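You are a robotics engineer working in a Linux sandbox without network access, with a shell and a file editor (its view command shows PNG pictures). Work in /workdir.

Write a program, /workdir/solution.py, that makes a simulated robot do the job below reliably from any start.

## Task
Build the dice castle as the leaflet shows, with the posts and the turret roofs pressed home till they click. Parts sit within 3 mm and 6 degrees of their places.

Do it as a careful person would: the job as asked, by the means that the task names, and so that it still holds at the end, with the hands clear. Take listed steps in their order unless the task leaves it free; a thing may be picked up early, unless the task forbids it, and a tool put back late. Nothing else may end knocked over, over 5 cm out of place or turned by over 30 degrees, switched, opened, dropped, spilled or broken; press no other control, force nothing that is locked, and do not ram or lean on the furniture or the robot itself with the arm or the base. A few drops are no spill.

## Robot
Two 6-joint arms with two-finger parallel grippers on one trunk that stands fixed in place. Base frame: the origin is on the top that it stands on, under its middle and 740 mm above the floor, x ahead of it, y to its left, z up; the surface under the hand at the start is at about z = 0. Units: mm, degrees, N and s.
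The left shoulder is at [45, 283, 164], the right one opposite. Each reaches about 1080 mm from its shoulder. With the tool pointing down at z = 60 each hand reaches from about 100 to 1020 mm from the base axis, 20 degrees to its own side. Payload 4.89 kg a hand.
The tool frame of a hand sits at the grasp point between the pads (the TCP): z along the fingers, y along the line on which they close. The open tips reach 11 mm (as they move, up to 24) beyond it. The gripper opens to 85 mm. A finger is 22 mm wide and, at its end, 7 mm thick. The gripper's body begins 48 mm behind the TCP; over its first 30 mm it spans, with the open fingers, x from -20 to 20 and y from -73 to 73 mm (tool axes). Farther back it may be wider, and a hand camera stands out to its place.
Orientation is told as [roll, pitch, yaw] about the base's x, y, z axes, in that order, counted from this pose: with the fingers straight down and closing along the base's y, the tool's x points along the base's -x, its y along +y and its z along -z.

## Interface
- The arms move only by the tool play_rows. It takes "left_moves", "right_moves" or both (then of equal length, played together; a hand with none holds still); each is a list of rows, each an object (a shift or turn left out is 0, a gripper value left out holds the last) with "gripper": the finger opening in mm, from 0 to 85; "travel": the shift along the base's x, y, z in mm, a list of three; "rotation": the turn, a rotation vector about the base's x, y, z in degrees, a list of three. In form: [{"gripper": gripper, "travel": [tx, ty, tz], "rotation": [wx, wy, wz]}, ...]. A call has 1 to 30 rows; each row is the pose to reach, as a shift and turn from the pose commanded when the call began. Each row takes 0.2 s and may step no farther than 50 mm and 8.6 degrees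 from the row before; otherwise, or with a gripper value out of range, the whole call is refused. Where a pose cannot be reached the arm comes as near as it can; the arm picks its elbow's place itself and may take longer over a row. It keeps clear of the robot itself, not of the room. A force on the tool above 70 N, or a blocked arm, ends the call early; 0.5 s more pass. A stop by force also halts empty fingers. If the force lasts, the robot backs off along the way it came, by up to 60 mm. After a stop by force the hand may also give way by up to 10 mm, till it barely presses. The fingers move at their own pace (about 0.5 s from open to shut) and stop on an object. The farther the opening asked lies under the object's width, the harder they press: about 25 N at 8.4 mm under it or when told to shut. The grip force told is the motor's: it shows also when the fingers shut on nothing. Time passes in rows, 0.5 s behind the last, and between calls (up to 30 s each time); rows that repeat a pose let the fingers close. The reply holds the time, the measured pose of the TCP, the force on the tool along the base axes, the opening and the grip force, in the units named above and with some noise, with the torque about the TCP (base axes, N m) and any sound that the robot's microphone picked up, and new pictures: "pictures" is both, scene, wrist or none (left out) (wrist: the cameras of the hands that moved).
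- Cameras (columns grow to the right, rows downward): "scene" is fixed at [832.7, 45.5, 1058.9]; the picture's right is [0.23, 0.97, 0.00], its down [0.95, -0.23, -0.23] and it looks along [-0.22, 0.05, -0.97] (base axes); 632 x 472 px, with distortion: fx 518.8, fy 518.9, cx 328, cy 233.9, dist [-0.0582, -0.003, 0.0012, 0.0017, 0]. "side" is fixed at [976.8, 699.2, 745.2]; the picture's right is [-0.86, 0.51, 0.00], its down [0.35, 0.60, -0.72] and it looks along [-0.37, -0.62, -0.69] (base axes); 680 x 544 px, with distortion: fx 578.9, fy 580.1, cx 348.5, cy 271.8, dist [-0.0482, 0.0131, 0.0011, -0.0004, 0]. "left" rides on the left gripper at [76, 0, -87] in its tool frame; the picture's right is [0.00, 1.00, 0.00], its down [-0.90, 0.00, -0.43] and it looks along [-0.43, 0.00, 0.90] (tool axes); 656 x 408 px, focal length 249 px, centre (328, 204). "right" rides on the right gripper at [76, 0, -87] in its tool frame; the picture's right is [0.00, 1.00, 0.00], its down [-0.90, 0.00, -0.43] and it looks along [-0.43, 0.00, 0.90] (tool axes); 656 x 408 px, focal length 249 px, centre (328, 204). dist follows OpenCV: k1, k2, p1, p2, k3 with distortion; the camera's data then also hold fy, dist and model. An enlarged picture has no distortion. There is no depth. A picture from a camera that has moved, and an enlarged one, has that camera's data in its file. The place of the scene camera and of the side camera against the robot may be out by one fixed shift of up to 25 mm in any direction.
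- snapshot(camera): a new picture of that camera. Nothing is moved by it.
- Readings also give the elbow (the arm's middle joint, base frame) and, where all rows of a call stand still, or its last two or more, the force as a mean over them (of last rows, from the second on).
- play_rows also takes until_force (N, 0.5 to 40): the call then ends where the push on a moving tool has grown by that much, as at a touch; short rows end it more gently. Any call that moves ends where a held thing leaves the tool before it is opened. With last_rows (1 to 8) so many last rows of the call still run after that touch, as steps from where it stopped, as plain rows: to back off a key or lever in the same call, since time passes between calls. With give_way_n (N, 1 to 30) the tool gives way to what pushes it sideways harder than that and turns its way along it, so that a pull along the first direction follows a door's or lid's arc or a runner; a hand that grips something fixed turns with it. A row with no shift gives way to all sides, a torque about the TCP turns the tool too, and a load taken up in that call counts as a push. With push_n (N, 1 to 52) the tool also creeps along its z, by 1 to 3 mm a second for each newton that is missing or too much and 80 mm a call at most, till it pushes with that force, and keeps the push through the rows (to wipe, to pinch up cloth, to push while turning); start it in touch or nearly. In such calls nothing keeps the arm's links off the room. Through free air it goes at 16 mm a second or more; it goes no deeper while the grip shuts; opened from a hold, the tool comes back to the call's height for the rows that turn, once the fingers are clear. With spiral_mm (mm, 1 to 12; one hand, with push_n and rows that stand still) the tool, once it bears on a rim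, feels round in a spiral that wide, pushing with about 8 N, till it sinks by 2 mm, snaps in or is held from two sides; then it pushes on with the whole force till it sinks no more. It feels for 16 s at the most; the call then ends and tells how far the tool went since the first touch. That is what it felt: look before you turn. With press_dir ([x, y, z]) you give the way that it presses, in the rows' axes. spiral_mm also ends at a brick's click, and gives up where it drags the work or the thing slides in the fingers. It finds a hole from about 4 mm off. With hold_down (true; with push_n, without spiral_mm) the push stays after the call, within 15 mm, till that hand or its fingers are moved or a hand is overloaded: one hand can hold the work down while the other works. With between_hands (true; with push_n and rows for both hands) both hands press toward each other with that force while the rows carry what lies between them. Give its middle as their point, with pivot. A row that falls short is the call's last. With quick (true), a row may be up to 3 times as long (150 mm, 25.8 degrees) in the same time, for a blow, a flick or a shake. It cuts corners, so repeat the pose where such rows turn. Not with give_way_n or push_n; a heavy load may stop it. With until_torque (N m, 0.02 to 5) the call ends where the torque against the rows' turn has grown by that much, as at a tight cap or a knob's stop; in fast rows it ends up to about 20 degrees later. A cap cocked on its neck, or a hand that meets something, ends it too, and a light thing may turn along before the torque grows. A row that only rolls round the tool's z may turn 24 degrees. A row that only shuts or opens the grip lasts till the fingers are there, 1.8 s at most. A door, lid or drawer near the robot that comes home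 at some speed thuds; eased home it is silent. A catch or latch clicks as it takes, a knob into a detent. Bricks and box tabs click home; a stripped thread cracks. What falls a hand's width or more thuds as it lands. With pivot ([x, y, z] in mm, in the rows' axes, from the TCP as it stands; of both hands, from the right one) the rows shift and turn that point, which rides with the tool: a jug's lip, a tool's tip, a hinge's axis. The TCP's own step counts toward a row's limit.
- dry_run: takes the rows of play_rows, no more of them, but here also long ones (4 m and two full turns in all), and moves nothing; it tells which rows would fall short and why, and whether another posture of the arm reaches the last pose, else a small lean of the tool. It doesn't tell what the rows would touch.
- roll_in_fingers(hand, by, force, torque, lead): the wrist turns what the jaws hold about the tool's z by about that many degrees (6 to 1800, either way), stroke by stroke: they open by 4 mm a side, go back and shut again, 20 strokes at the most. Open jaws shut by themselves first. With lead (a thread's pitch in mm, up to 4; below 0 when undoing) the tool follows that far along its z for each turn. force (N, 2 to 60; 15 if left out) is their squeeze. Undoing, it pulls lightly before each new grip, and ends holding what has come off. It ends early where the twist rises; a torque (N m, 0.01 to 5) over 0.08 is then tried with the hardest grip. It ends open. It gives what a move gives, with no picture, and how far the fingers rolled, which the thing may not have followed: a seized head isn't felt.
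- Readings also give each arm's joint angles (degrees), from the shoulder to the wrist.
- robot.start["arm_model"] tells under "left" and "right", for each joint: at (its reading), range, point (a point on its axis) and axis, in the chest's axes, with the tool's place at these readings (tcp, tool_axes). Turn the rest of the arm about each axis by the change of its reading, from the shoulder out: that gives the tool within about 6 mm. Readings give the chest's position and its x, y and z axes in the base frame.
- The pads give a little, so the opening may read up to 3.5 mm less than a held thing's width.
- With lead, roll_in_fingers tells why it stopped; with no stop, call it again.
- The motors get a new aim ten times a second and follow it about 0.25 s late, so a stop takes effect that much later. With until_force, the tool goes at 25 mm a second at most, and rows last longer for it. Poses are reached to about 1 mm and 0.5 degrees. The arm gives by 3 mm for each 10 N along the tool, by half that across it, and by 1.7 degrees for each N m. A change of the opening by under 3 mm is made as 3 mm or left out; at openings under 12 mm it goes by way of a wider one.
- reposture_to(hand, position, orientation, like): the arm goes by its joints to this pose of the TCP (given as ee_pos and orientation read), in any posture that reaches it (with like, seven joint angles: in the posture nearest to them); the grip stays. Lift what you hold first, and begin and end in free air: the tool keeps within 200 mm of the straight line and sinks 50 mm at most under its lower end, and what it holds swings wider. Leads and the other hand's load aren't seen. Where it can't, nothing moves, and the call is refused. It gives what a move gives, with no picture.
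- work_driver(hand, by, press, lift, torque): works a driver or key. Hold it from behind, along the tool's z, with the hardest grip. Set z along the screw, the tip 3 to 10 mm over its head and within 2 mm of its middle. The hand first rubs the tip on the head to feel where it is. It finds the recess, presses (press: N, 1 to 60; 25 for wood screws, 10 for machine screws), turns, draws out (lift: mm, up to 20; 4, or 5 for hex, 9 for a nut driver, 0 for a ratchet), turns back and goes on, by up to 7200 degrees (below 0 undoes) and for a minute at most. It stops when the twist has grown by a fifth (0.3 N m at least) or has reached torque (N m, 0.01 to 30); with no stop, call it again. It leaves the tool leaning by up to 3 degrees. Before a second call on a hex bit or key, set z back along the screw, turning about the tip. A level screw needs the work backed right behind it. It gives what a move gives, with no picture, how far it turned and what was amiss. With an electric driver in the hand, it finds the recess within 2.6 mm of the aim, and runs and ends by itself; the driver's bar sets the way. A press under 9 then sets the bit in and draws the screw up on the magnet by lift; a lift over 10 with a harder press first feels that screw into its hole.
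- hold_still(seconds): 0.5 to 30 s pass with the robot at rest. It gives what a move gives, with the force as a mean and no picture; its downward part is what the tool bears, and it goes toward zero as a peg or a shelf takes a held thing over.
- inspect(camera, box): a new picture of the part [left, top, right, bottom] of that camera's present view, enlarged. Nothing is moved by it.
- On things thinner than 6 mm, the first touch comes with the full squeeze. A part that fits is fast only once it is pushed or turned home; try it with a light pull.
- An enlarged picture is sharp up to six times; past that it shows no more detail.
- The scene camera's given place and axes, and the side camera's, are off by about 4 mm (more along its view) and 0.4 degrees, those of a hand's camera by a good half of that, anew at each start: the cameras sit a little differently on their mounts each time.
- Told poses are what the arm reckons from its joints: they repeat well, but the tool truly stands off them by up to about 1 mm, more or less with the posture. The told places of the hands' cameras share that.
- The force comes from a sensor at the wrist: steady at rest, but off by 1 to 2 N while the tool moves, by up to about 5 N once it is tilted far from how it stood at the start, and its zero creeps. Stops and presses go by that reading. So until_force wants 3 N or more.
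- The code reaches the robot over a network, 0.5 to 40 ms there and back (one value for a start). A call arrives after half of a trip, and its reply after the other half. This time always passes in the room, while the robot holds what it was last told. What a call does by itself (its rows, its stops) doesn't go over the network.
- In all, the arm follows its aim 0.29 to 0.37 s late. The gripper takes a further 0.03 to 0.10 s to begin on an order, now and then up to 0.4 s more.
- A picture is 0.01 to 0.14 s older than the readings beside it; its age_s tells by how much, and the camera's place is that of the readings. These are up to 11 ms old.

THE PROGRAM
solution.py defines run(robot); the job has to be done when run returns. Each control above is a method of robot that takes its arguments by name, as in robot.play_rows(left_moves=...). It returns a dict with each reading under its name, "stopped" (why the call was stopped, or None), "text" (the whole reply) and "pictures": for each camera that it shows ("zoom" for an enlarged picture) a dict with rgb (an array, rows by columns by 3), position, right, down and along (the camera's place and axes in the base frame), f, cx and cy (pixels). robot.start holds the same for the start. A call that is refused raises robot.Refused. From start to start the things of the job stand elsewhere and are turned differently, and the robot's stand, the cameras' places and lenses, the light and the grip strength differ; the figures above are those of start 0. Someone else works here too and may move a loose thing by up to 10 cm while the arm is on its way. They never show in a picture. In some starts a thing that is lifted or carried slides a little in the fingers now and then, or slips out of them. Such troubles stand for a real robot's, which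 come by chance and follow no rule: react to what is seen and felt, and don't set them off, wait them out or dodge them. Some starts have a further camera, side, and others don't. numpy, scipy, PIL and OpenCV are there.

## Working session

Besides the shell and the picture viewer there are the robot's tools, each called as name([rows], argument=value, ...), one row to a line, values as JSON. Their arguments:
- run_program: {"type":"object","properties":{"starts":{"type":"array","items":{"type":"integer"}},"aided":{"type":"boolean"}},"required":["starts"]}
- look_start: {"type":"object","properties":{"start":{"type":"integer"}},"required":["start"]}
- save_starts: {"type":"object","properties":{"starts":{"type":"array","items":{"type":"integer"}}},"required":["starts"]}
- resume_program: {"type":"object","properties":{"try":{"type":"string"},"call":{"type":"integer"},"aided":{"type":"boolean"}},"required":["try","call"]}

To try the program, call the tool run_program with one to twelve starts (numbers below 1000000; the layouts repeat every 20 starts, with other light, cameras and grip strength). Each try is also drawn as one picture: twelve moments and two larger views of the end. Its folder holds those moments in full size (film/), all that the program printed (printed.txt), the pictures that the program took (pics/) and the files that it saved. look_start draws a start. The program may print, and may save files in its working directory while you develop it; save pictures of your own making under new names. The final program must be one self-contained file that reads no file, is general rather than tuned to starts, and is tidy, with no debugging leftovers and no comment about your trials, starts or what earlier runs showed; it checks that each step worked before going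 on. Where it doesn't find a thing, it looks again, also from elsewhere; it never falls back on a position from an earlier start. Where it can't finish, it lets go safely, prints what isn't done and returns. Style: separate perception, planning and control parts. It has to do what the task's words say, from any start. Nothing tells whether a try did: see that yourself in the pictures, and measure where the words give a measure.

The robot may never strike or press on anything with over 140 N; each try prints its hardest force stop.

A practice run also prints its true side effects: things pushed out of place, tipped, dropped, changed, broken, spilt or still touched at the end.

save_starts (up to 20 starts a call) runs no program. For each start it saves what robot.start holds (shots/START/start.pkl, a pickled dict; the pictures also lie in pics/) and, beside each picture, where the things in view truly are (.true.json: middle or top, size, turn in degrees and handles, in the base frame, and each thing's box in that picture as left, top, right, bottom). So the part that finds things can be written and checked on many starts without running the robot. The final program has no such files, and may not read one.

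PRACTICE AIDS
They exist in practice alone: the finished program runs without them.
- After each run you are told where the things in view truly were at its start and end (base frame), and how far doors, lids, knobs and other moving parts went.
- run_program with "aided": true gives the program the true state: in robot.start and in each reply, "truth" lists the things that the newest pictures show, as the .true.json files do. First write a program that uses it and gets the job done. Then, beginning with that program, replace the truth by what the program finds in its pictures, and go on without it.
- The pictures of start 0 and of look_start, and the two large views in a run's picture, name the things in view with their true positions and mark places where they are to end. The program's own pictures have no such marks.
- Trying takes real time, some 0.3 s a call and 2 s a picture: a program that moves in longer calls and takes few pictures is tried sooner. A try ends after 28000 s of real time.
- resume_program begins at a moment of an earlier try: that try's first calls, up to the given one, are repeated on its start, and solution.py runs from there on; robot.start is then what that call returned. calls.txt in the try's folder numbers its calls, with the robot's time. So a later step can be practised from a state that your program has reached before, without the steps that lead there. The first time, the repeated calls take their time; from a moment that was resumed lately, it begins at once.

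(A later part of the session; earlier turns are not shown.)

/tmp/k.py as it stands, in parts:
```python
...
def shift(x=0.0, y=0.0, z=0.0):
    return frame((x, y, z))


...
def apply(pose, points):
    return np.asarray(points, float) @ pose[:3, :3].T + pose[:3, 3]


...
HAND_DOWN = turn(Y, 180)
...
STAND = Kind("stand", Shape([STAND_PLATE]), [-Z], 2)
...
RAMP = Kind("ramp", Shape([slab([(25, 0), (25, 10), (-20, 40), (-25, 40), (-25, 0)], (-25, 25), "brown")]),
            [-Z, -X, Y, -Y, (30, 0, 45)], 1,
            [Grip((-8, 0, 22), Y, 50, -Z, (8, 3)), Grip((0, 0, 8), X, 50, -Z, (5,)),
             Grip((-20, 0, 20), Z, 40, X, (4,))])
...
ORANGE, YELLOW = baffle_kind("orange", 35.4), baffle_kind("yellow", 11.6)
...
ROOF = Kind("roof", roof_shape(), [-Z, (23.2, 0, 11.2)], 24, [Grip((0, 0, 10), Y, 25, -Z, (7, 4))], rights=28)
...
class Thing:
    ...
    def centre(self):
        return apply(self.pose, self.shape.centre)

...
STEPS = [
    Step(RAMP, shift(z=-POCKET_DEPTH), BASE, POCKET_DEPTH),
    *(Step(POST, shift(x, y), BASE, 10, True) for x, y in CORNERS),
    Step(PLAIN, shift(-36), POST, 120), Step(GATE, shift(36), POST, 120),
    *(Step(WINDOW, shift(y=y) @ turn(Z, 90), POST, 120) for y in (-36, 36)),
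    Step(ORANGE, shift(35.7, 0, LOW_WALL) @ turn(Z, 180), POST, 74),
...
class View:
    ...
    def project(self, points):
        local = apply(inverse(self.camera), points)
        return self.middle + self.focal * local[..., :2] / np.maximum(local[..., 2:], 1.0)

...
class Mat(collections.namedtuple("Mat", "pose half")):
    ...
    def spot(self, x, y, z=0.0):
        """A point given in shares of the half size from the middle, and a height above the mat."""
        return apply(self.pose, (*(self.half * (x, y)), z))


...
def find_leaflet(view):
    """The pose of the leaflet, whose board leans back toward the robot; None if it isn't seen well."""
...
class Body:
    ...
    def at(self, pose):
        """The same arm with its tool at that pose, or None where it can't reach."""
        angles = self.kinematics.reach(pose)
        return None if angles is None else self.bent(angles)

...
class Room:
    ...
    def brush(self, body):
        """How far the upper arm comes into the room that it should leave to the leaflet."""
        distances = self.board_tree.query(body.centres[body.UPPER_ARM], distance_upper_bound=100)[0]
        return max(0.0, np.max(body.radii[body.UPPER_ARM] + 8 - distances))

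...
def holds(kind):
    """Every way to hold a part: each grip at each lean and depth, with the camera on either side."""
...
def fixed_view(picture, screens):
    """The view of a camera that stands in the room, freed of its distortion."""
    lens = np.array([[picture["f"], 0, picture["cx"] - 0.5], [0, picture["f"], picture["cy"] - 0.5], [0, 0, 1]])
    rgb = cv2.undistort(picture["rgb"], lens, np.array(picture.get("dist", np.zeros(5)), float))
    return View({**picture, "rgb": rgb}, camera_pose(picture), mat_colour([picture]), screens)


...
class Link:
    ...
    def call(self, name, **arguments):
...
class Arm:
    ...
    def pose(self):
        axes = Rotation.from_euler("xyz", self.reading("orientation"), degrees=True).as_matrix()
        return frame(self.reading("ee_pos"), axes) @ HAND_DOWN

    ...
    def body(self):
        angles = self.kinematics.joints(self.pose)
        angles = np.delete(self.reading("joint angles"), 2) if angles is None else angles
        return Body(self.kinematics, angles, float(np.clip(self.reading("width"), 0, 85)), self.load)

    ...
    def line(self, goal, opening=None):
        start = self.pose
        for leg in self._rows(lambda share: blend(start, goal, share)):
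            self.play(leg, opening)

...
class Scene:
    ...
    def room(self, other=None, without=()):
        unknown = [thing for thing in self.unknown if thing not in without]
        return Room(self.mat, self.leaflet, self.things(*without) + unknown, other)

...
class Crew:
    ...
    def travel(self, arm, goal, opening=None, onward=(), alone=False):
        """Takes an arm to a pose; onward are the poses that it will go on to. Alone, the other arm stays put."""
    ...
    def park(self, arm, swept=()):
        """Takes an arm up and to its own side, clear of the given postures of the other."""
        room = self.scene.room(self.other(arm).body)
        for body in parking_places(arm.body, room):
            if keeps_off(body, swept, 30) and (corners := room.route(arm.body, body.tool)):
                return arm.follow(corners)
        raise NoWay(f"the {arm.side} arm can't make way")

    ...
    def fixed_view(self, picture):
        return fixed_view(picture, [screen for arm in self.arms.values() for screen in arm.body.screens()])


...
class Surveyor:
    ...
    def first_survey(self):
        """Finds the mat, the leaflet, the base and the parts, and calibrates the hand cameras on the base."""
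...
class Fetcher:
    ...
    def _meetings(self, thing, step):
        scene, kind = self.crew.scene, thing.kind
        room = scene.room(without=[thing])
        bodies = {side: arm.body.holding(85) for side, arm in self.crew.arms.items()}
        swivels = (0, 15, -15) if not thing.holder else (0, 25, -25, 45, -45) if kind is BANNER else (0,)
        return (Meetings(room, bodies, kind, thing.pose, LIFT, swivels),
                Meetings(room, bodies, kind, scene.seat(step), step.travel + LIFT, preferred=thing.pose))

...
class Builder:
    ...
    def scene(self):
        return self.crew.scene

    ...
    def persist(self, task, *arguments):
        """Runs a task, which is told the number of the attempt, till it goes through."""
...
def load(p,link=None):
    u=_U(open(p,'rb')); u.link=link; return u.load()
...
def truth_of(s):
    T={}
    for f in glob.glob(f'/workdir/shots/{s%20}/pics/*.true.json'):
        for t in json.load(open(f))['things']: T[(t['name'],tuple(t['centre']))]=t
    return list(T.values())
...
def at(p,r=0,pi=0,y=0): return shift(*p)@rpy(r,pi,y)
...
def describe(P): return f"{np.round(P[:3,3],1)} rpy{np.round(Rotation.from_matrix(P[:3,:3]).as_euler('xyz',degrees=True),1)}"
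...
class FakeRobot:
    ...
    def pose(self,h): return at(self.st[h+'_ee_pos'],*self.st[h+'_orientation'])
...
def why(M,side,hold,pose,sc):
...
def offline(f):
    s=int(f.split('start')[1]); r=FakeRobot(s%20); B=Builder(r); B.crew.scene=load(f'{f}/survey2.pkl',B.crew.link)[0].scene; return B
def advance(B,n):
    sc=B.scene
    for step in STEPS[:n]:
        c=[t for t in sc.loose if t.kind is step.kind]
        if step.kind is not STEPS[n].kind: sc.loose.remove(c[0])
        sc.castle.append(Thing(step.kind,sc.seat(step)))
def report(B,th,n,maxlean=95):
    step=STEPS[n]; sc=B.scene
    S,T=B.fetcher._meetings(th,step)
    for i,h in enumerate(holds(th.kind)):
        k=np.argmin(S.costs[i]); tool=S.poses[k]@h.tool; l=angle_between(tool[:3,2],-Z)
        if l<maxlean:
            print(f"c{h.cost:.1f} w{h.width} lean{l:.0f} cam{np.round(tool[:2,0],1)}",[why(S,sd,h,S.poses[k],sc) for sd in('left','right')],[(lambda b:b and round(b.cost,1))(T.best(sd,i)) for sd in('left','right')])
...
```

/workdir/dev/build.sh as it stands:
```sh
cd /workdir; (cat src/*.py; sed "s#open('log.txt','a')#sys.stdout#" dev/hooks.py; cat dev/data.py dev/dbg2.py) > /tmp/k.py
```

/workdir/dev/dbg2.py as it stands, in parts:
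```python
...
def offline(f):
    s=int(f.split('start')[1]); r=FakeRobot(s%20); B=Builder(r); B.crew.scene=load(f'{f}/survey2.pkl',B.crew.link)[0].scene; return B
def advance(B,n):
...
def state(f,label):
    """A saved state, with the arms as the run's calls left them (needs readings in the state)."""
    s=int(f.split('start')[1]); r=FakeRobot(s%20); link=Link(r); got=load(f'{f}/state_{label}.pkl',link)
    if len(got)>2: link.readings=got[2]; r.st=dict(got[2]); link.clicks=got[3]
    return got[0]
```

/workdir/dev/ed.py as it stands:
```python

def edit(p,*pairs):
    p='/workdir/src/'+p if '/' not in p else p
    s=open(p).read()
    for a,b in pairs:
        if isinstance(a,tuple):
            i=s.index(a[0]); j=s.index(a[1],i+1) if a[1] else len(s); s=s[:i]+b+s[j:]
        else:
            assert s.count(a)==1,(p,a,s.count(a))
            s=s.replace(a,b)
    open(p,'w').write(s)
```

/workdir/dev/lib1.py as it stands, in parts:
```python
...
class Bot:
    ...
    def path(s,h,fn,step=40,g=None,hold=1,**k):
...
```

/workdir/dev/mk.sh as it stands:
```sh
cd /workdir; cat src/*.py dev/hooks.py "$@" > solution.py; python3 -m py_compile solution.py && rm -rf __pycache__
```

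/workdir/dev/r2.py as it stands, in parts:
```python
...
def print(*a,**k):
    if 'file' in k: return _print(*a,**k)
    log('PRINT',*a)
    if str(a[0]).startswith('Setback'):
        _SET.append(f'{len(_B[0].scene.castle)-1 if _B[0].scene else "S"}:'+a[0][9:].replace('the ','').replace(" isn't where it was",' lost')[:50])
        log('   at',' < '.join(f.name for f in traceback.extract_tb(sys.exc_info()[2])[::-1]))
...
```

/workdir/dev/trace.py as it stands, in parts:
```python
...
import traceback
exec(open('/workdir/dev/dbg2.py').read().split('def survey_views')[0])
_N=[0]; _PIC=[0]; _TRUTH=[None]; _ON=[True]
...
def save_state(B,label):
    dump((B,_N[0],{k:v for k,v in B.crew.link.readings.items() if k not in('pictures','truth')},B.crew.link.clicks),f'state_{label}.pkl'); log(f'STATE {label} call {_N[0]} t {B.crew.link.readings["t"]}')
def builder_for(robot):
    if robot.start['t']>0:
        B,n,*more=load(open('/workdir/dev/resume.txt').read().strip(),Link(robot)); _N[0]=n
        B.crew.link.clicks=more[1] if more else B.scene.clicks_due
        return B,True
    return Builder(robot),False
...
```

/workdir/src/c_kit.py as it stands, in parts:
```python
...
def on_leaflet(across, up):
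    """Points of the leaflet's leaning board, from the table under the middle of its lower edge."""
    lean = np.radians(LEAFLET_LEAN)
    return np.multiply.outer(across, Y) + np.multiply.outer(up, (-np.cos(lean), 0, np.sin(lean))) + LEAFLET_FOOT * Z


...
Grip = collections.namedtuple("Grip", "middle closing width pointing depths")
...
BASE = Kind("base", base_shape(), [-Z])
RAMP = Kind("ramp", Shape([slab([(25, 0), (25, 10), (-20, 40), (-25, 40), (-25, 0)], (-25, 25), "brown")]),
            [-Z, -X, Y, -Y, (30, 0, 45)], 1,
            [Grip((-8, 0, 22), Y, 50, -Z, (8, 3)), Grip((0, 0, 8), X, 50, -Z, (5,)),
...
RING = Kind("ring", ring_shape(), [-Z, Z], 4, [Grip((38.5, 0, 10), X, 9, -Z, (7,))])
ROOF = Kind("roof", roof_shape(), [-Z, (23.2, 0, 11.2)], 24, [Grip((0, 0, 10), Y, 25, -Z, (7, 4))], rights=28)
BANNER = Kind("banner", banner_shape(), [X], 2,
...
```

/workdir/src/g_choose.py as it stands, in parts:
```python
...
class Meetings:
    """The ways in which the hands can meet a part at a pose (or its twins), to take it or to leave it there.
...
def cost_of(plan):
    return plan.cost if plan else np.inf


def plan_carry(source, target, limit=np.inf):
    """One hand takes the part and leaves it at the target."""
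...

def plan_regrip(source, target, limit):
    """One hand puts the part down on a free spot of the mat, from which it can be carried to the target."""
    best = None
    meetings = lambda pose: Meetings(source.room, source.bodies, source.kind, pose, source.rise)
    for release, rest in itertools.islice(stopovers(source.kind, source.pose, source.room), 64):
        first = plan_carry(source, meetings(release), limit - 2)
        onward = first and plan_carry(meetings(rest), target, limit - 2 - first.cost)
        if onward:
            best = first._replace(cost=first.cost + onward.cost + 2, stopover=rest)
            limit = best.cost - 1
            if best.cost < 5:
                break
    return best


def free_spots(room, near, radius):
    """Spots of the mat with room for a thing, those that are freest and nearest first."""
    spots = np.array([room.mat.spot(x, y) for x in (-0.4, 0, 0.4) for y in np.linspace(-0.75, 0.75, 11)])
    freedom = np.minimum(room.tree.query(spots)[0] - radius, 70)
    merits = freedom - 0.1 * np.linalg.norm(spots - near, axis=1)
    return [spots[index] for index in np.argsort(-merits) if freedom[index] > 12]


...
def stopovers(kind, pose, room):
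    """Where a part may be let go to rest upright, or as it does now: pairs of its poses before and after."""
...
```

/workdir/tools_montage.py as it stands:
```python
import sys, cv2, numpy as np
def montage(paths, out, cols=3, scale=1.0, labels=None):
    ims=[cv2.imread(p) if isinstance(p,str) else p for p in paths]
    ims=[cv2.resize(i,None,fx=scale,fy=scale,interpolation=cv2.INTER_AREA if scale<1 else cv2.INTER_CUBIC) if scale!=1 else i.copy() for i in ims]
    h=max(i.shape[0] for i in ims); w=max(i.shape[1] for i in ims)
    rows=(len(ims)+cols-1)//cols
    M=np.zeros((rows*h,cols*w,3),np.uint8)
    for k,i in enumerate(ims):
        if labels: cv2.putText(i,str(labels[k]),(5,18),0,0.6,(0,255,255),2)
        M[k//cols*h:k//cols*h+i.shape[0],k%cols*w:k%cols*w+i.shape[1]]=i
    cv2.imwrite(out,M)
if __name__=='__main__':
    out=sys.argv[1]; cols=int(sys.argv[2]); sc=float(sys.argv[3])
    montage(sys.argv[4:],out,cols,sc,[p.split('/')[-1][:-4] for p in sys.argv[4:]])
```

View /workdir/m1.png

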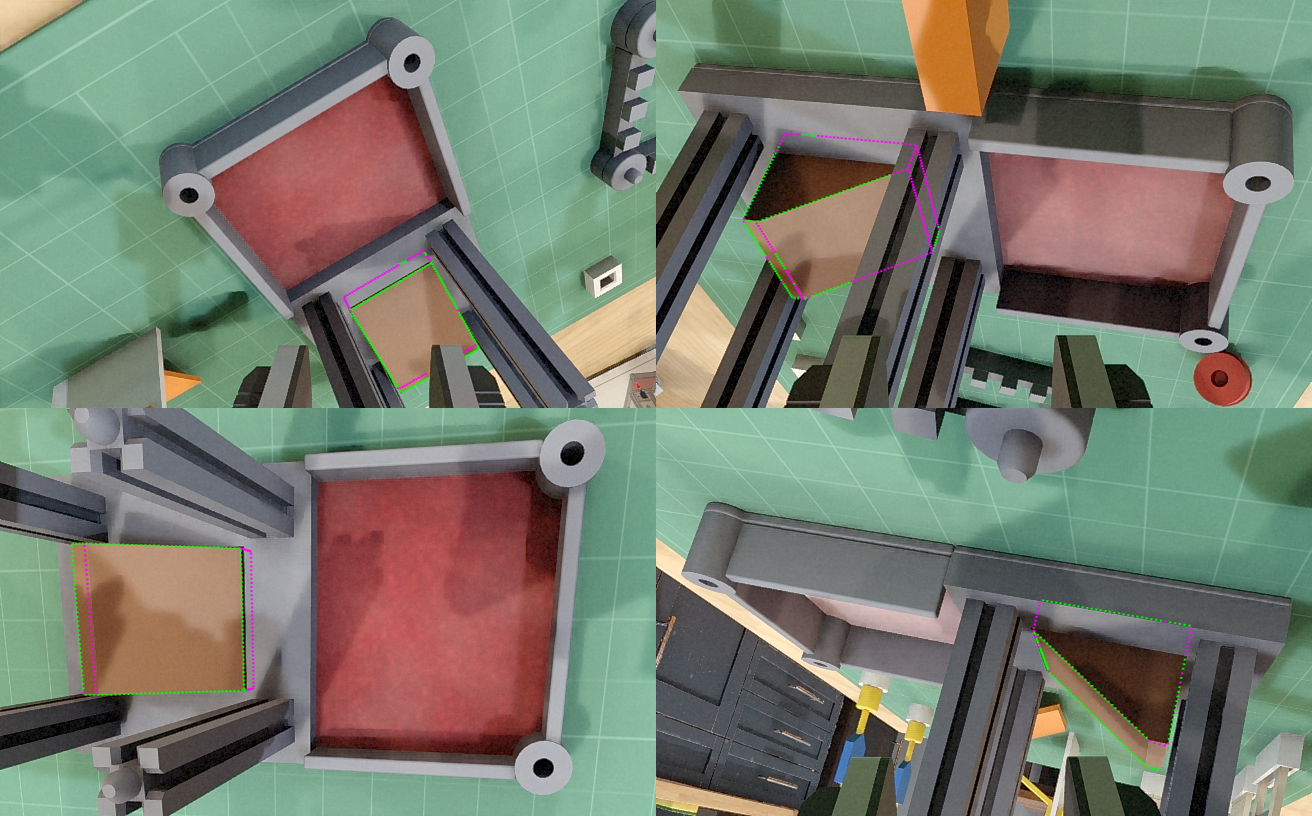

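```bash
cd /workdir; sed -i 's/slab(\[(25, 0), (25, 10), (-20, 40)/slab([(25, 0), (25, 11), (-20, 40)/; s/\[-Z, -X, Y, -Y, (30, 0, 45)\]/[-Z, -X, Y, -Y, (29, 0, 45)]/' src/c_kit.py; sh dev/build.sh; cat /tmp/p1.py; ls runs/008*/ runs/009*/ | grep -c survey2
```

```text
import os; os.environ['OPENBLAS_NUM_THREADS']='1'
exec(open('/tmp/k.py').read())
for f in sys.argv[1:]:
    B=offline(f); sc=B.scene; out=[]; t=time.time()
    for th in sc.loose: th.examined=True
    for step in STEPS:
        t0=time.time()
        try: th,p=B.fetcher.choose(step)
        except NoWay: th,p=[x for x in sc.loose if x.kind is step.kind][0],None
        (not p or p.cost>1.5) and out.append(step.kind.name[:3]+' '+tell(p)+(f' ({time.time()-t0:.0f}s)' if time.time()-t0>4 else ''))
        sc.loose.remove(th); sc.castle.append(Thing(step.kind,sc.seat(step)))
    print(f.split('start')[1],'%.0fs'%(time.time()-t),'|'.join(out),flush=True)
12
```

```bash
cd /workdir; python3 - <<'E'
exec(open('/workdir/dev/ed.py').read())
edit('/workdir/dev/dbg2.py',("B.crew.scene=load(f'{f}/survey2.pkl',B.crew.link)[0].scene; return B","B.crew.scene=load(f'{f}/survey2.pkl' if os.path.exists(f'{f}/survey2.pkl') else f'{f}/state_0.pkl',B.crew.link)[0].scene; upgrade(B.scene); return B\ndef upgrade(sc):\n    for t in sc.loose:\n        if t.__dict__.get('stands'): t.holder=Thing(STAND,t.pose,t.kind.holder)"),
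("    return got[0]","    upgrade(got[0].scene); return got[0]"))
E
sh dev/build.sh; ls -d runs/008* runs/009* runs/012_start3 runs/012_start8 runs/006_start10 | xargs -n 1 -P 2 python3 /tmp/p1.py 2>&1 | tail -30
```

```text
Traceback (most recent call last):
  File "/tmp/p1.py", line 4, in <module>
    B=offline(f); sc=B.scene; out=[]; t=time.time()
  File "<string>", line 2509, in offline
  File "<string>", line 2416, in load
FileNotFoundError: [Errno 2] No such file or directory: 'runs/006_start10/state_0.pkl'
0 46s ram 3.7 r7w50_r0|ora 29.3 l17w54>>r0 (4s)|roo 4.7 l24w25_l62 (6s)|roo 5.8 r5w25_r4 (13s)|roo 4.9 r40w25_r47 (7s)|ban 4.4 r29w5>r30 (5s)
11 50s ram NONE (4s)|ora 5.7 l18w54>>r0|rin 4.2 r1w9>>l30 (11s)|roo 4.8 l23w25_l62 (8s)|roo 4.6 r26w25>r90 (8s)|roo 5.6 r23w25_r62 (11s)
5 41s roo 4.8 r26w25_r62 (8s)|roo 5.4 r25w25_r62 (15s)
13 71s ora 6.0 l41w3>>r0|roo 5.1 r25w25_r62 (38s)|roo 9.3 r20w25_r19 (8s)|roo 5.5 r25w25_r62 (10s)|ban 3.7 r29w5>r30
16 28s roo 4.8 l25w25_l62 (7s)|roo 4.6 r26w25>r90 (7s)|roo 5.4 r26w25_r62 (10s)
19 29s roo 5.7 r25w25_r62 (14s)|roo 4.7 r40w25_r47 (6s)|roo NONE (5s)
2 49s ora NONE|roo 5.3 r25w25_r62 (12s)|roo 3.6 r40w25>r75 (12s)|roo 5.0 l24w25_l62 (12s)|ban 3.3 r29w5>r30
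31 22s ora 19.5 l19w54>>r0|roo 4.8 l26w25_l62 (6s)|roo 4.6 r26w25>r90 (4s)|roo 4.6 r40w25_r47 (5s)
6 29s roo 5.8 r26w25_r62 (11s)|roo 6.9 l24w25_l62 (10s)|roo NONE
7 32s ora 4.8 l17w54>>r0|roo 4.8 r25w25_r62 (6s)|roo 4.9 r25w25_r62 (6s)|roo 5.8 r26w25_r62 (14s)
4 84s ora 27.7 l15w54>>r0 (12s)|rin 4.2 r0w9>>l30 (14s)|roo 4.7 r38w25>r60 (38s)|roo 6.6 r4w25_r4 (9s)|roo 4.9 l25w25_l62 (7s)
9 51s ora 20.9 l4w54>>r0|roo 5.7 r25w25_r62 (13s)|roo 7.0 r4w25_r4 (20s)|roo 5.6 r24w25_r62 (11s)
3 38s ora 4.7 l2w54>>r15|roo NONE (27s)
8 24s roo 4.8 r25w25_r62 (6s)
```

```bash
cd /workdir; cat > /tmp/p2.py <<'E'
exec(open('/tmp/k.py').read())
for f,n in (('runs/008_start11',0),('runs/009_start31',0)):
    B=offline(f); sc=B.scene; th=[t for t in sc.loose if t.kind is RAMP][0]; print(describe(th.pose),th.centre,[t for t in truth_of(11) if 'ramp' in t['name']])
for f in ('runs/009_start19','runs/009_start6','runs/012_start3'):
    B=offline(f); sc=B.scene; print(f, describe(sc.castle[0].pose))
    for t in sc.loose:
        if t.kind is ROOF: print('  ',np.round(t.centre),np.round(t.pose[:3,2],2))
E
python3 /tmp/p2.py; python3 - <<'E'
import cv2,numpy as np,glob
ims=[]
for s in (2,6,19,3,11,4):
    f=sorted(glob.glob(f'/workdir/shots/{s}/pics/*scene.png'))[0]
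    im=cv2.imread(f)[130:410,90:560]; im=cv2.resize(im,None,fx=1.45,fy=1.45,interpolation=cv2.INTER_CUBIC); cv2.putText(im,str(s),(5,25),0,1,(0,255,255),2); ims.append(im)
cv2.imwrite('/workdir/m1.png',np.vstack([np.hstack(ims[i:i+2]) for i in(0,2,4)]))
E
```

```text
[ 397.8 -248.8   24.4] rpy[-179.2   32.4   62.9] [ 392.65121971 -258.21691123    7.53897497] [{'name': 'dice ramp', 'centre': [397.0, -250.0, 20.0], 'size': [50.0, 50.0, 40.0], 'yaw': 152.0, 'tilt': 0, 'foot_top_z': [0.0, 40.0]}]
[ 3.960e+02 -2.497e+02  1.000e-01] rpy[ 0.2 -0.6 62.2] [ 395.96233466 -249.90730735   20.08245095] [{'name': 'dice ramp', 'centre': [397.0, -250.0, 20.0], 'size': [50.0, 50.0, 40.0], 'yaw': 152.0, 'tilt': 0, 'foot_top_z': [0.0, 40.0]}]
runs/009_start19 [582.5 135.   20. ] rpy[-0. -0. -0.]
   [729. -83.  14.] [ 0.66  0.62 -0.42]
   [ 444. -101.    8.] [ 0.03 -0.9  -0.44]
   [ 670. -158.   14.] [ 0.71  0.56 -0.43]
   [ 729. -185.   22.] [-0.01 -0.02  1.  ]
runs/009_start6 [581.9  35.4  20. ] rpy[-0.  -0.  -0.1]
   [ 728. -285.   22.] [-0.04  0.09  1.  ]
   [ 695. -250.   13.] [ 0.85  0.3  -0.44]
   [ 436. -194.    8.] [ 0.74  0.53 -0.41]
   [ 532. -231.   15.] [ 0.1  -0.91 -0.4 ]
runs/012_start3 [632.4 135.   20. ] rpy[ 0.   0.  -0.1]
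   [ 779. -185.   21.] [0.01 0.02 1.  ]
   [589. -25.  23.] [-0.07  0.25  0.97]
   [ 444. -158.   20.] [0.28 0.1  0.96]
   [ 742. -135.    8.] [-0.11 -0.54 -0.84]
```

View /workdir/m1.png

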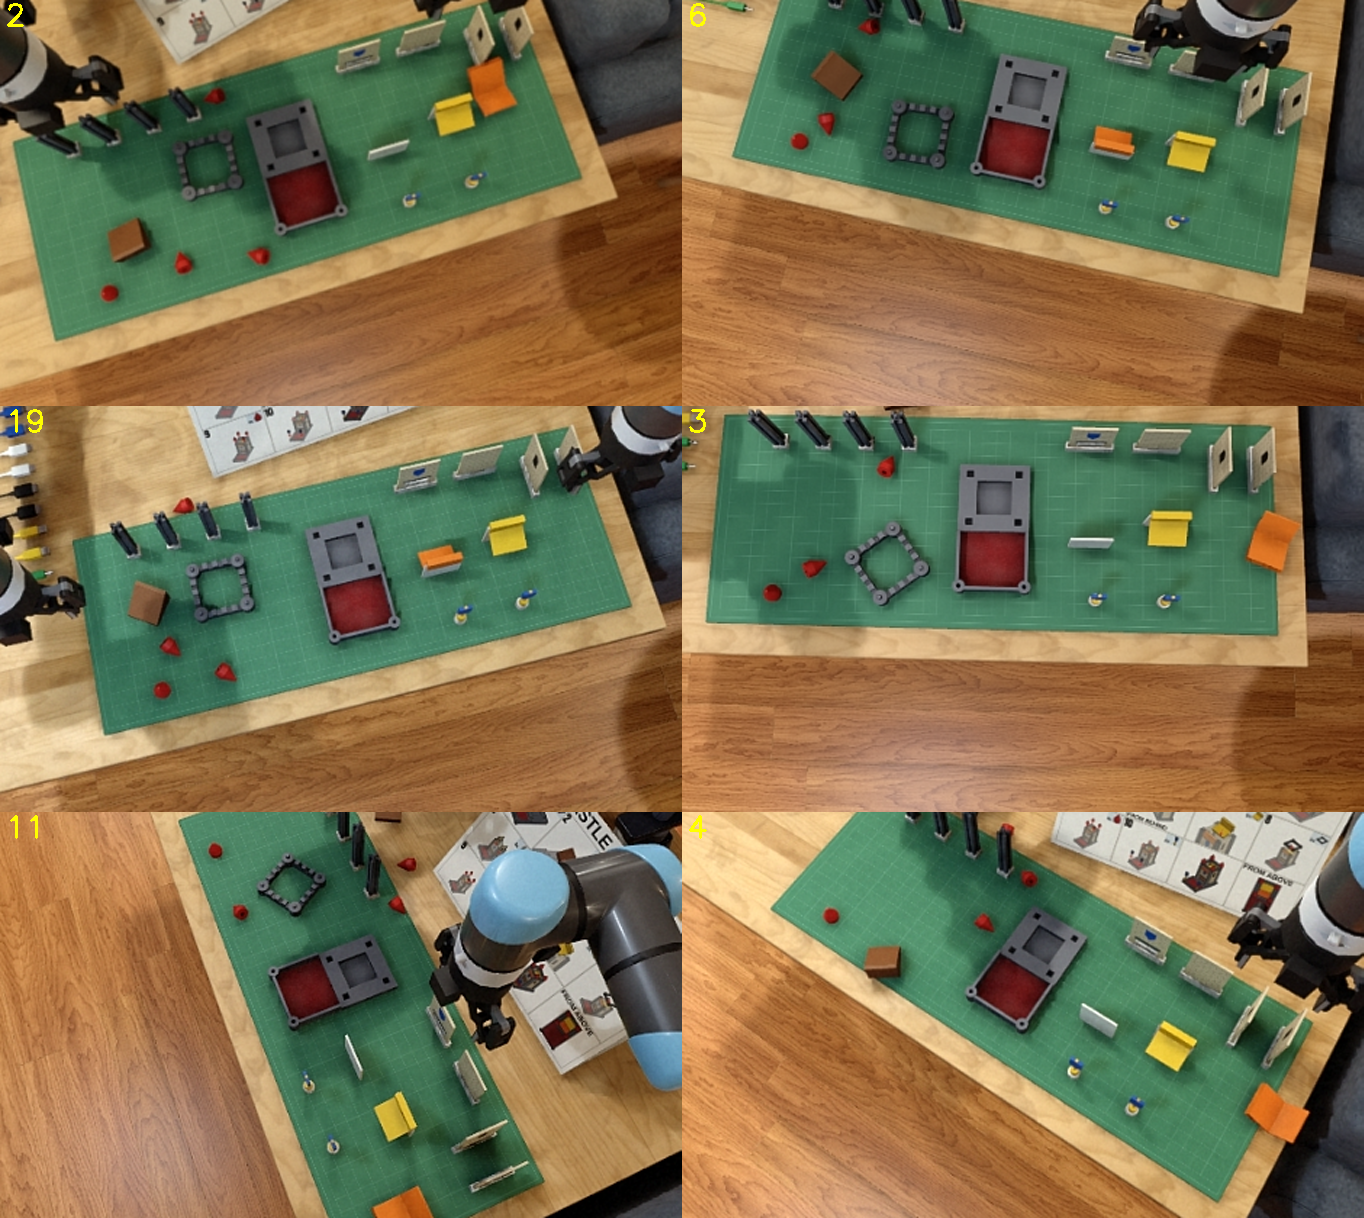

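```bash
cd /workdir; cat > /tmp/p2.py <<'E'
exec(open('/tmp/k.py').read())
for f,c in (('runs/009_start19',444),('runs/009_start6',436)):
    B=offline(f); sc=B.scene; th=[t for t in sc.loose if t.kind is ROOF and abs(t.centre[0]-c)<3][0]
    advance(B,15); sc.loose=[t for t in sc.loose if t.kind is not ROOF or t is th]
    print(f,np.round(th.centre,1),'mat x',sc.mat.spot(-1,0),[np.round(h.centre) for h in sc.holders if np.linalg.norm(h.centre-th.centre)<80],describe(sc.leaflet.pose))
    report(B,th,15,50)
E
python3 /tmp/p2.py
```

```text
runs/009_start19 [ 444.  -101.5    8. ] mat x [454.00003052 136.49996948   6.        ] [array([500., -59.,  11.]), array([ 499., -124.,   11.])] [3.794e+02 1.671e+02 3.000e-01] rpy[ 0.  -0.   7.2]
c0.2 w25 lean49 cam[-0.   0.7] ['table', 'table'] [None, None]
c0.6 w25 lean49 cam[-0.   0.7] ['table', 'table'] [None, None]
c0.2 w25 lean49 cam[ 0.  -0.7] ['table', 'table'] [None, None]
c0.6 w25 lean49 cam[ 0.  -0.7] ['table', 'table'] [None, None]
c0.2 w25 lean34 cam[-0.   0.8] ['table', 'table'] [None, None]
c0.6 w25 lean34 cam[-0.   0.8] ['table', 'table'] [None, None]
c0.2 w25 lean34 cam[ 0.  -0.8] ['table', 'table'] [None, None]
c0.6 w25 lean34 cam[ 0.  -0.8] ['table', 'table'] [None, None]
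c0.1 w25 lean19 cam[-0.   0.9] ['table', 'table'] [None, None]
c0.6 w25 lean19 cam[-0.   0.9] ['table', 'table'] [None, None]
c0.1 w25 lean19 cam[ 0.  -0.9] ['table', 'table'] [None, None]
c0.6 w25 lean19 cam[ 0.  -0.9] ['table', 'table'] [None, None]
c0.1 w25 lean4 cam[-0.  1.] ['table', 'table'] [None, None]
c0.5 w25 lean4 cam[-0.  1.] ['table', 'table'] [None, None]
c0.1 w25 lean4 cam[ 0. -1.] ['table', 'table'] [None, None]
c0.5 w25 lean4 cam[ 0. -1.] ['table', 'table'] [None, None]
c0.1 w25 lean11 cam[-0.  1.] ['table', 'table'] [None, None]
c0.5 w25 lean11 cam[-0.  1.] ['table', 'table'] [None, None]
c0.1 w25 lean11 cam[ 0. -1.] ['table', 'table'] [None, None]
c0.5 w25 lean11 cam[ 0. -1.] ['table', 'table'] [None, None]
c0.1 w25 lean26 cam[-0.   0.9] ['table', 'table'] [None, None]
c0.5 w25 lean26 cam[-0.   0.9] ['table', 'table'] [None, None]
c0.1 w25 lean26 cam[ 0.  -0.9] ['table', 'table'] [None, None]
c0.5 w25 lean26 cam[ 0.  -0.9] ['table', 'table'] [None, None]
c0.1 w25 lean41 cam[-0.   0.8] ['table', 'table'] [None, None]
c0.5 w25 lean41 cam[-0.   0.8] ['table', 'table'] [None, None]
c0.1 w25 lean41 cam[ 0.  -0.8] ['table', 'table'] [None, None]
c0.5 w25 lean41 cam[ 0.  -0.8] ['table', 'table'] [None, None]
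c0.1 w25 lean41 cam[ 0.  -0.8] ['table', 'table'] [None, None]
c0.5 w25 lean41 cam[ 0.  -0.8] ['table', 'table'] [None, None]
c0.1 w25 lean41 cam[-0.   0.8] ['table', 'table'] [None, None]
c0.5 w25 lean41 cam[-0.   0.8] ['table', 'table'] [None, None]
c0.1 w25 lean26 cam[ 0.  -0.9] ['table', 'table'] [None, None]
c0.5 w25 lean26 cam[ 0.  -0.9] ['table', 'table'] [None, None]
c0.1 w25 lean26 cam[-0.   0.9] ['table', 'table'] [None, None]
c0.5 w25 lean26 cam[-0.   0.9] ['table', 'table'] [None, None]
c0.1 w25 lean11 cam[ 0. -1.] ['table', 'table'] [None, None]
c0.5 w25 lean11 cam[ 0. -1.] ['table', 'table'] [None, None]
c0.1 w25 lean11 cam[-0.  1.] ['table', 'table'] [None, None]
c0.5 w25 lean11 cam[-0.  1.] ['table', 'table'] [None, None]
c0.1 w25 lean4 cam[ 0. -1.] ['table', 'table'] [None, None]
c0.5 w25 lean4 cam[ 0. -1.] ['table', 'table'] [None, None]
c0.1 w25 lean4 cam[-0.  1.] ['table', 'table'] [None, None]
c0.5 w25 lean4 cam[-0.  1.] ['table', 'table'] [None, None]
c0.1 w25 lean19 cam[ 0.  -0.9] ['table', 'table'] [None, None]
c0.6 w25 lean19 cam[ 0.  -0.9] ['table', 'table'] [None, None]
c0.1 w25 lean19 cam[-0.   0.9] ['table', 'table'] [None, None]
c0.6 w25 lean19 cam[-0.   0.9] ['table', 'table'] [None, None]
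c0.2 w25 lean34 cam[ 0.  -0.8] ['table', 'table'] [None, None]
c0.6 w25 lean34 cam[ 0.  -0.8] ['table', 'table'] [None, None]
c0.2 w25 lean34 cam[-0.   0.8] ['table', 'table'] [None, None]
c0.6 w25 lean34 cam[-0.   0.8] ['table', 'table'] [None, None]
c0.2 w25 lean49 cam[ 0.  -0.7] ['table', 'table'] [None, None]
c0.6 w25 lean49 cam[ 0.  -0.7] ['table', 'table'] [None, None]
c0.2 w25 lean49 cam[-0.   0.7] ['table', 'table'] [None, None]
c0.6 w25 lean49 cam[-0.   0.7] ['table', 'table'] [None, None]
runs/009_start6 [ 436.3 -194.4    7.9] mat x [454.  36.   6.] [array([ 500., -224.,   11.]), array([ 499., -161.,   11.])] [356.6  93.    0. ] rpy[-0.   0.   3.1]
c0.2 w25 lean36 cam[-0.7 -0.5] ['table', 'table'] [None, None]
c0.6 w25 lean36 cam[-0.7 -0.5] ['ok b0', 'reach'] [None, None]
c0.2 w25 lean36 cam[0.7 0.5] ['table', 'table'] [None, None]
c0.6 w25 lean36 cam[0.7 0.5] ['ok b0', 'reach'] [None, None]
c0.1 w25 lean21 cam[-0.8 -0.5] ['table', 'table'] [None, None]
c0.6 w25 lean21 cam[-0.8 -0.5] ['ok b0', 'ok b0'] [None, None]
c0.1 w25 lean21 cam[0.8 0.5] ['table', 'table'] [None, None]
c0.6 w25 lean21 cam[0.8 0.5] ['ok b0', 'ok b0'] [None, None]
c0.1 w25 lean6 cam[-0.8 -0.6] ['table', 'table'] [None, None]
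c0.5 w25 lean6 cam[-0.8 -0.6] ['ok b0', 'ok b0'] [None, None]
c0.1 w25 lean6 cam[0.8 0.6] ['table', 'table'] [None, None]
c0.5 w25 lean6 cam[0.8 0.6] ['ok b0', 'ok b0'] [None, None]
c0.1 w25 lean9 cam[-0.8 -0.6] ['table', 'table'] [None, None]
c0.5 w25 lean9 cam[-0.8 -0.6] ['table', 'table'] [None, None]
c0.1 w25 lean9 cam[0.8 0.6] ['table', 'table'] [None, None]
c0.5 w25 lean9 cam[0.8 0.6] ['table', 'table'] [None, None]
c0.1 w25 lean24 cam[-0.7 -0.5] ['table', 'table'] [None, None]
c0.5 w25 lean24 cam[-0.7 -0.5] ['table', 'table'] [None, None]
c0.1 w25 lean24 cam[0.7 0.5] ['table', 'table'] [None, None]
c0.5 w25 lean24 cam[0.7 0.5] ['table', 'table'] [None, None]
c0.1 w25 lean39 cam[-0.6 -0.5] ['table', 'table'] [None, None]
c0.5 w25 lean39 cam[-0.6 -0.5] ['table', 'table'] [None, None]
c0.1 w25 lean39 cam[0.6 0.5] ['table', 'table'] [None, None]
c0.5 w25 lean39 cam[0.6 0.5] ['table', 'table'] [None, None]
c0.1 w25 lean39 cam[0.6 0.5] ['table', 'table'] [None, None]
c0.5 w25 lean39 cam[0.6 0.5] ['table', 'table'] [None, None]
c0.1 w25 lean39 cam[-0.6 -0.5] ['table', 'table'] [None, None]
c0.5 w25 lean39 cam[-0.6 -0.5] ['table', 'table'] [None, None]
c0.1 w25 lean24 cam[0.7 0.5] ['table', 'table'] [None, None]
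c0.5 w25 lean24 cam[0.7 0.5] ['table', 'table'] [None, None]
c0.1 w25 lean24 cam[-0.7 -0.5] ['table', 'table'] [None, None]
c0.5 w25 lean24 cam[-0.7 -0.5] ['table', 'table'] [None, None]
c0.1 w25 lean9 cam[0.8 0.6] ['table', 'table'] [None, None]
c0.5 w25 lean9 cam[0.8 0.6] ['table', 'table'] [None, None]
c0.1 w25 lean9 cam[-0.8 -0.6] ['table', 'table'] [None, None]
c0.5 w25 lean9 cam[-0.8 -0.6] ['table', 'table'] [None, None]
c0.1 w25 lean6 cam[0.8 0.6] ['table', 'table'] [None, None]
c0.5 w25 lean6 cam[0.8 0.6] ['ok b0', 'ok b0'] [None, None]
c0.1 w25 lean6 cam[-0.8 -0.6] ['table', 'table'] [None, None]
c0.5 w25 lean6 cam[-0.8 -0.6] ['ok b0', 'ok b0'] [None, None]
c0.1 w25 lean21 cam[0.8 0.5] ['table', 'table'] [None, None]
c0.6 w25 lean21 cam[0.8 0.5] ['ok b0', 'ok b0'] [None, None]
c0.1 w25 lean21 cam[-0.8 -0.5] ['table', 'table'] [None, None]
c0.6 w25 lean21 cam[-0.8 -0.5] ['ok b0', 'ok b0'] [None, None]
c0.2 w25 lean36 cam[0.7 0.5] ['table', 'table'] [None, None]
c0.6 w25 lean36 cam[0.7 0.5] ['ok b0', 'reach'] [None, None]
c0.2 w25 lean36 cam[-0.7 -0.5] ['table', 'table'] [None, None]
c0.6 w25 lean36 cam[-0.7 -0.5] ['ok b0', 'reach'] [None, None]
```

```bash
cd /workdir; cat > /tmp/p2.py <<'E'
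exec(open('/tmp/k.py').read())
for f in ('runs/009_start2','runs/008_start0','runs/009_start4','runs/009_start9','runs/009_start31'):
    B=offline(f); sc=B.scene; th=[t for t in sc.loose if t.kind is ORANGE][0]
    advance(B,9); S,T=B.fetcher._meetings(th,STEPS[9])
    print(f,np.round(th.centre),describe(th.pose),'leaf',describe(sc.leaflet.pose))
    for sd in('left','right'):
        c=collections.defaultdict(collections.Counter)
        for i,h in enumerate(holds(th.kind)):
            for P in S.poses:
                if (P@h.tool)[2,2]<.1:
                    w=why(S,sd,h,P,sc); c[h.width][w if w.startswith('ok') else w.rstrip('-0123456789')]+=1
        print('  ',sd,{k:dict(v) for k,v in c.items()})
E
python3 /tmp/p2.py | cut -c1-420
```

```text
runs/009_start2 [600. 362.  27.] [572.9 359.3  30. ] rpy[  0.7 -45.7   4.3] leaf [360.  104.1  -0. ] rpy[-0.1 -0.1 15. ]
   left {10: {'table': 48, '0table/self': 12, '0stand': 18}, 54: {'table': 138, '0yellow baffle': 13, 'ok b26': 2, 'reach': 3}, 3: {'table': 84}}
   right {10: {'table': 48, 'reach': 6, '0table/self': 11, '0leaflet': 2, '0stand': 9, '0post': 2}, 54: {'table': 138, 'reach': 16, '0leaflet': 2}, 3: {'table': 84}}
runs/008_start0 [653. 441.  25.] [677.8 448.   15.3] rpy[   0.2  -72.5 -165.1] leaf [353.7 122.    0.5] rpy[ 0.1 -0.  10.1]
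   left {10: {'table': 90}, 54: {'table': 132, 'reach': 4, 'ok b61': 2, 'ok b66': 2, 'ok b65': 1, 'ok b58': 3, 'ok b56': 2, 'ok b45': 2, 'ok b47': 2, 'ok b46': 3, 'ok b38': 2, 'ok b42': 1}, 3: {'table': 44, '0table/self': 16, '0stand': 13, 'ok b40': 2, 'ok b39': 2, '0yellow baffle': 1}}
   right {10: {'table': 90}, 54: {'table': 132, 'reach': 24}, 3: {'table': 44, 'reach': 20, '0leaflet': 8, '0table/self': 6}}
runs/009_start4 [620. 465.  19.] [619.9 438.1  15.5] rpy[  0.3 -59.8  88.9] leaf [379.  144.2  -0. ] rpy[ 0.  -0.   8.5]
   left {10: {'table': 78}, 54: {'table': 146, 'ok b6': 2, 'ok b19': 2, 'ok b36': 2, 'ok b34': 2, 'ok b37': 2}, 3: {'table': 78}}
   right {10: {'table': 78}, 54: {'table': 146, 'reach': 10}, 3: {'table': 78}}
runs/009_start9 [650. 512.  25.] [675.7 510.4  16.6] rpy[-1.00e-01 -7.10e+01  1.76e+02] leaf [3.514e+02 1.727e+02 2.000e-01] rpy[ 0.1  0.  -6. ]
   left {10: {'table': 90}, 54: {'table': 132, 'ok b33': 2, 'reach': 2, 'ok b29': 2, 'ok b35': 1, 'ok b20': 4, 'ok b19': 2, 'ok b22': 1, 'ok b14': 2, 'ok b13': 4, 'ok b16': 4}, 3: {'table': 48, '0table/self': 11, 'reach': 1, '0stand': 14, 'ok b39': 2, 'ok b31': 2}}
   right {10: {'table': 90}, 54: {'table': 132, 'reach': 24}, 3: {'table': 48, 'reach': 30}}
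runs/009_start31 [674. 412.  24.] [699.2 413.1  15. ] rpy[  -0.3  -71.4 -178. ] leaf [3.654e+02 1.112e+02 2.000e-01] rpy[-0.  -0.   3.3]
   left {10: {'table': 90}, 54: {'table': 138, 'reach': 4, 'ok b19': 2, 'ok b20': 1, 'ok b21': 1, 'ok b10': 2, 'ok b11': 2, 'ok b8': 1, 'ok b9': 2, 'ok b15': 2, 'ok b4': 1}, 3: {'table': 48, '0table/self': 24, '0stand': 4, 'ok b15': 2}}
   right {10: {'table': 90}, 54: {'table': 138, 'reach': 18}, 3: {'table': 48, 'reach': 18, '0leaflet': 2, '0table/self': 10}}
```

```bash
cd /workdir; python3 - <<'E'
exec(open('/workdir/dev/ed.py').read())
edit('c_kit.py',('[Grip((0, 0, 10), Y, 25, -Z, (7, 4))]','[Grip((0, 0, 10), Y, 25, -Z, (7, 4, 2))]'))
edit('g_choose.py',(('def plan_regrip','def free_spots'),'''def plan_regrip(source, target, limit):
    """One hand puts the part down on a free spot of the mat, at best such that it can be carried on to the target."""
    best, uncertain = None, 9       # the cost that is expected where the way on takes more than that
    meetings = lambda pose: Meetings(source.room, source.bodies, source.kind, pose, source.rise)
    for release, rest in itertools.islice(stopovers(source.kind, source.pose, source.room), 64):
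        if first := plan_carry(source, meetings(release), limit - 2):
            onward = min(cost_of(plan_carry(meetings(rest), target, min(limit - 2 - first.cost, uncertain))), uncertain)
            if first.cost + onward + 2 < limit:
                best = first._replace(cost=first.cost + onward + 2, stopover=rest)
                limit = best.cost - 1
                if best.cost < 5:
                    break
    return best


'''))
E
cat > dev/r9.py <<'E'

def run(robot):
    B,resumed=builder_for(robot); crew=B.crew; _ON[0]=False
    B.persist(lambda attempt: B.surveyor.first_survey()); save_state(B,0); sc=B.scene
    arm=crew.arms['left']; crew.park(crew.arms['right']); room=sc.room()
    def shot():
        pic=crew.link.call('snapshot',camera='scene')['pictures']['scene']; return pic
    def leaf(pic):
        v=crew.fixed_view(pic); g=find_leaflet(v); 
        return g,v
    xy=sc.leaflet.pose[:2,3]+(400,230)
    poses=[shift(*xy,z)@HAND_DOWN for z in np.arange(420,95,-2)]
    bs=[room.brush(arm.body.at(p)) if arm.body.at(p) else -1 for p in poses]
    crew.travel(arm,poses[max(i for i,b in enumerate(bs) if b==0)])
    p0=shot(); v=crew.fixed_view(p0)
    pts=v.project(apply(sc.leaflet.pose,on_leaflet(np.array([-190,-190,20,20]),np.array([10,200,10,200]))))
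    lo,hi=np.int32(np.clip(pts.min(0),0,v.size)),np.int32(np.clip(pts.max(0),0,v.size))
    crop=lambda p: np.float32(cv2.cvtColor(p['rgb'],cv2.COLOR_RGB2GRAY))[lo[1]:hi[1],lo[0]:hi[0]]
    for want in (10,15,20,25,30,35,40,45,50):
        i=next((i for i,b in enumerate(bs) if b>=want),None)
        if i is None: break
        arm.line(poses[i]); p=shot()
        print(want,'z',poses[i][2,3],'px',np.round(cv2.phaseCorrelate(crop(p0),crop(p),cv2.createHanningWindow(crop(p).shape[::-1],cv2.CV_32F))[0],2))
    arm.line(poses[30]); p=shot(); print('after',np.round(cv2.phaseCorrelate(crop(p0),crop(p),cv2.createHanningWindow(crop(p).shape[::-1],cv2.CV_32F))[0],2),lo,hi)
E
sh dev/mk.sh dev/trace.py dev/r9.py
```

```text
(no output)
```

run_program(starts=[0,2], aided=true)

```text
start 0: the program crashed; ended at 97 s after 31 calls; force stops 0; side effects: none; picture: runs/020_start0/film.png
truly, at the start (base frame, mm): dice ramp middle [434.0, -144.0, 23.0], turned 9.0 degrees; battlement ring middle [401.0, -250.0, 16.0], turned 13.0 degrees; gate wall middle [501.0, 175.0, 56.0], turned 90.0 degrees; plain wall middle [501.0, 275.0, 56.0], turned 90.0 degrees; window wall middle [530.0, 359.0, 62.0], turned -180.0 degrees; window wall middle [530.0, 419.0, 62.0], turned -180.0 degrees; orange baffle middle [652.0, 442.0, 24.0], turned 105.0 degrees; yellow baffle middle [631.0, 285.0, 58.0], turned 90.0 degrees; banner middle [730.0, 185.0, 44.0], turned 90.0 degrees; banner middle [730.0, 285.0, 44.0], turned 90.0 degrees; corner post middle [500.0, -95.0, 71.0], turned 90.0 degrees; corner post middle [500.0, -160.0, 71.0], turned 90.0 degrees; corner post middle [500.0, -225.0, 71.0], turned 90.0 degrees; corner post middle [500.0, -290.0, 71.0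], turned 90.0 degrees; turret roof middle [500.0, 29.0, 14.0], turned 161.0 degrees; turret roof middle [735.0, -108.0, 14.0], turned 115.0 degrees
truly, at the end (base frame, mm): dice ramp middle [434.0, -144.0, 23.0], turned 9.0 degrees; battlement ring middle [401.0, -250.0, 16.0], turned 13.0 degrees; gate wall middle [501.0, 175.0, 56.0], turned 90.0 degrees; plain wall middle [501.0, 275.0, 56.0], turned 90.0 degrees; window wall middle [530.0, 359.0, 62.0], turned -180.0 degrees; window wall middle [530.0, 419.0, 62.0], turned -180.0 degrees; orange baffle middle [652.0, 442.0, 24.0], turned 105.0 degrees; yellow baffle middle [631.0, 285.0, 58.0], turned 90.0 degrees; banner middle [730.0, 185.0, 44.0], turned 90.0 degrees; banner middle [730.0, 285.0, 44.0], turned 90.0 degrees; corner post middle [500.0, -95.0, 71.0], turned 90.0 degrees; corner post middle [500.0, -160.0, 71.0], turned 90.0 degrees; corner post middle [500.0, -225.0, 71.0], turned 90.0 degrees; corner post middle [500.0, -290.0, 71.0], turned 90.0 degrees; turret roof middle [500.0, 29.0, 14.0], turned 161.0 degrees; turret roof middle [735.0, -108.0, 14.0], turned 115.0 degrees
Traceback (most recent call last):
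  File "solution.py", line 2484, in run
    crew.travel(arm,poses[max(i for i,b in enumerate(bs) if b==0)])
                          ~~~^^^^^^^^^^^^^^^^^^^^^^^^^^^^^^^^^^^^
ValueError: max() iterable argument is empty

start 2: the program crashed; ended at 99 s after 31 calls; force stops 0; side effects: none; picture: runs/020_start2/film.png
truly, at the start (base frame, mm): dice ramp middle [662.0, -237.0, 26.0], turned -80.0 degrees; battlement ring middle [587.0, -93.0, 19.0], turned -93.0 degrees; gate wall middle [501.0, 175.0, 56.0], turned 90.0 degrees; plain wall middle [501.0, 275.0, 56.0], turned 90.0 degrees; window wall middle [529.0, 359.0, 62.0], turned 180.0 degrees; window wall middle [530.0, 419.0, 62.0], turned -180.0 degrees; orange baffle middle [599.0, 362.0, 27.0], turned -86.0 degrees; yellow baffle middle [631.0, 285.0, 58.0], turned 90.0 degrees; banner middle [730.0, 185.0, 44.0], turned 90.0 degrees; banner middle [730.0, 285.0, 44.0], turned 90.0 degrees; corner post middle [500.0, -95.0, 71.0], turned 90.0 degrees; corner post middle [500.0, -160.0, 71.0], turned 90.0 degrees; corner post middle [500.0, -225.0, 71.0], turned 90.0 degrees; corner post middle [500.0, -290.0, 71.0], turned 90.0 degrees; turret roof middle [740.0, -58.0, 14.0], turned -95.0 degrees; turret roof middle [715.0, -168.0, 14.0], turned -146.0 degrees
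truly, at the end (base frame, mm): dice ramp middle [662.0, -237.0, 26.0], turned -80.0 degrees; battlement ring middle [587.0, -93.0, 19.0], turned -93.0 degrees; gate wall middle [501.0, 175.0, 56.0], turned 90.0 degrees; plain wall middle [501.0, 275.0, 56.0], turned 90.0 degrees; window wall middle [529.0, 359.0, 62.0], turned 180.0 degrees; window wall middle [530.0, 419.0, 62.0], turned -180.0 degrees; orange baffle middle [599.0, 362.0, 27.0], turned -86.0 degrees; yellow baffle middle [631.0, 285.0, 58.0], turned 90.0 degrees; banner middle [730.0, 185.0, 44.0], turned 90.0 degrees; banner middle [730.0, 285.0, 44.0], turned 90.0 degrees; corner post middle [500.0, -95.0, 71.0], turned 90.0 degrees; corner post middle [500.0, -160.0, 71.0], turned 90.0 degrees; corner post middle [500.0, -225.0, 71.0], turned 90.0 degrees; corner post middle [500.0, -290.0, 71.0], turned 90.0 degrees; turret roof middle [740.0, -58.0, 14.0], turned -95.0 degrees; turret roof middle [715.0, -168.0, 14.0], turned -146.0 degrees
Traceback (most recent call last):
  File "solution.py", line 2484, in run
    crew.travel(arm,poses[max(i for i,b in enumerate(bs) if b==0)])
                          ~~~^^^^^^^^^^^^^^^^^^^^^^^^^^^^^^^^^^^^
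ValueError: max() iterable argument is empty
```

```bash
cd /workdir; sh dev/build.sh; cat > /tmp/p2.py <<'E'
exec(open('/tmp/k.py').read())
B=offline('runs/020_start0'); room=B.scene.room(); b=B.crew.arms['left'].body
for x,y in((600,440),(660,440),(700,440),(660,380),(660,500)):
    print(x,y,[round(room.brush(b.at(shift(x,y,z)@HAND_DOWN))) for z in(400,300,200,150,100,60)])
E
python3 /tmp/p2.py; grep STATE runs/020_start0/log.txt
python3 - <<'E'
s=open('/workdir/dev/r9.py').read()
s=s.replace("B.persist(lambda attempt: B.surveyor.first_survey()); save_state(B,0); ","").replace("xy=sc.leaflet.pose[:2,3]+(400,230)","xy=(690,420)").replace("np.arange(420,95,-2)","np.arange(420,75,-2)")
open('/workdir/dev/r9.py','w').write(s)
E
sh dev/mk.sh dev/trace.py dev/r9.py; echo /workdir/runs/020_start0/state_0.pkl > dev/resume.txt
```

```text
600 440 [5, 5, 12, 18, 26, 34]
660 440 [20, 19, 25, 31, 38, 46]
700 440 [31, 29, 35, 40, 47, 54]
660 380 [7, 6, 12, 18, 26, 33]
660 500 [33, 31, 37, 42, 49, 54]
[   83] STATE 0 call 30 t 64.5
```

```bash
cd /workdir; python3 - <<'E'
s=open('/workdir/dev/r9.py').read()
s=s.replace("poses=[shift(*xy,z)@HAND_DOWN for z in np.arange(420,75,-2)]","poses=[shift(*p)@HAND_DOWN for p in np.linspace((560,360,260),(720,450,110),150)]").replace("poses[30]","poses[0]")
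open('/workdir/dev/r9.py','w').write(s)
E
sh dev/mk.sh dev/trace.py dev/r9.py
```

```text
(no output)
```

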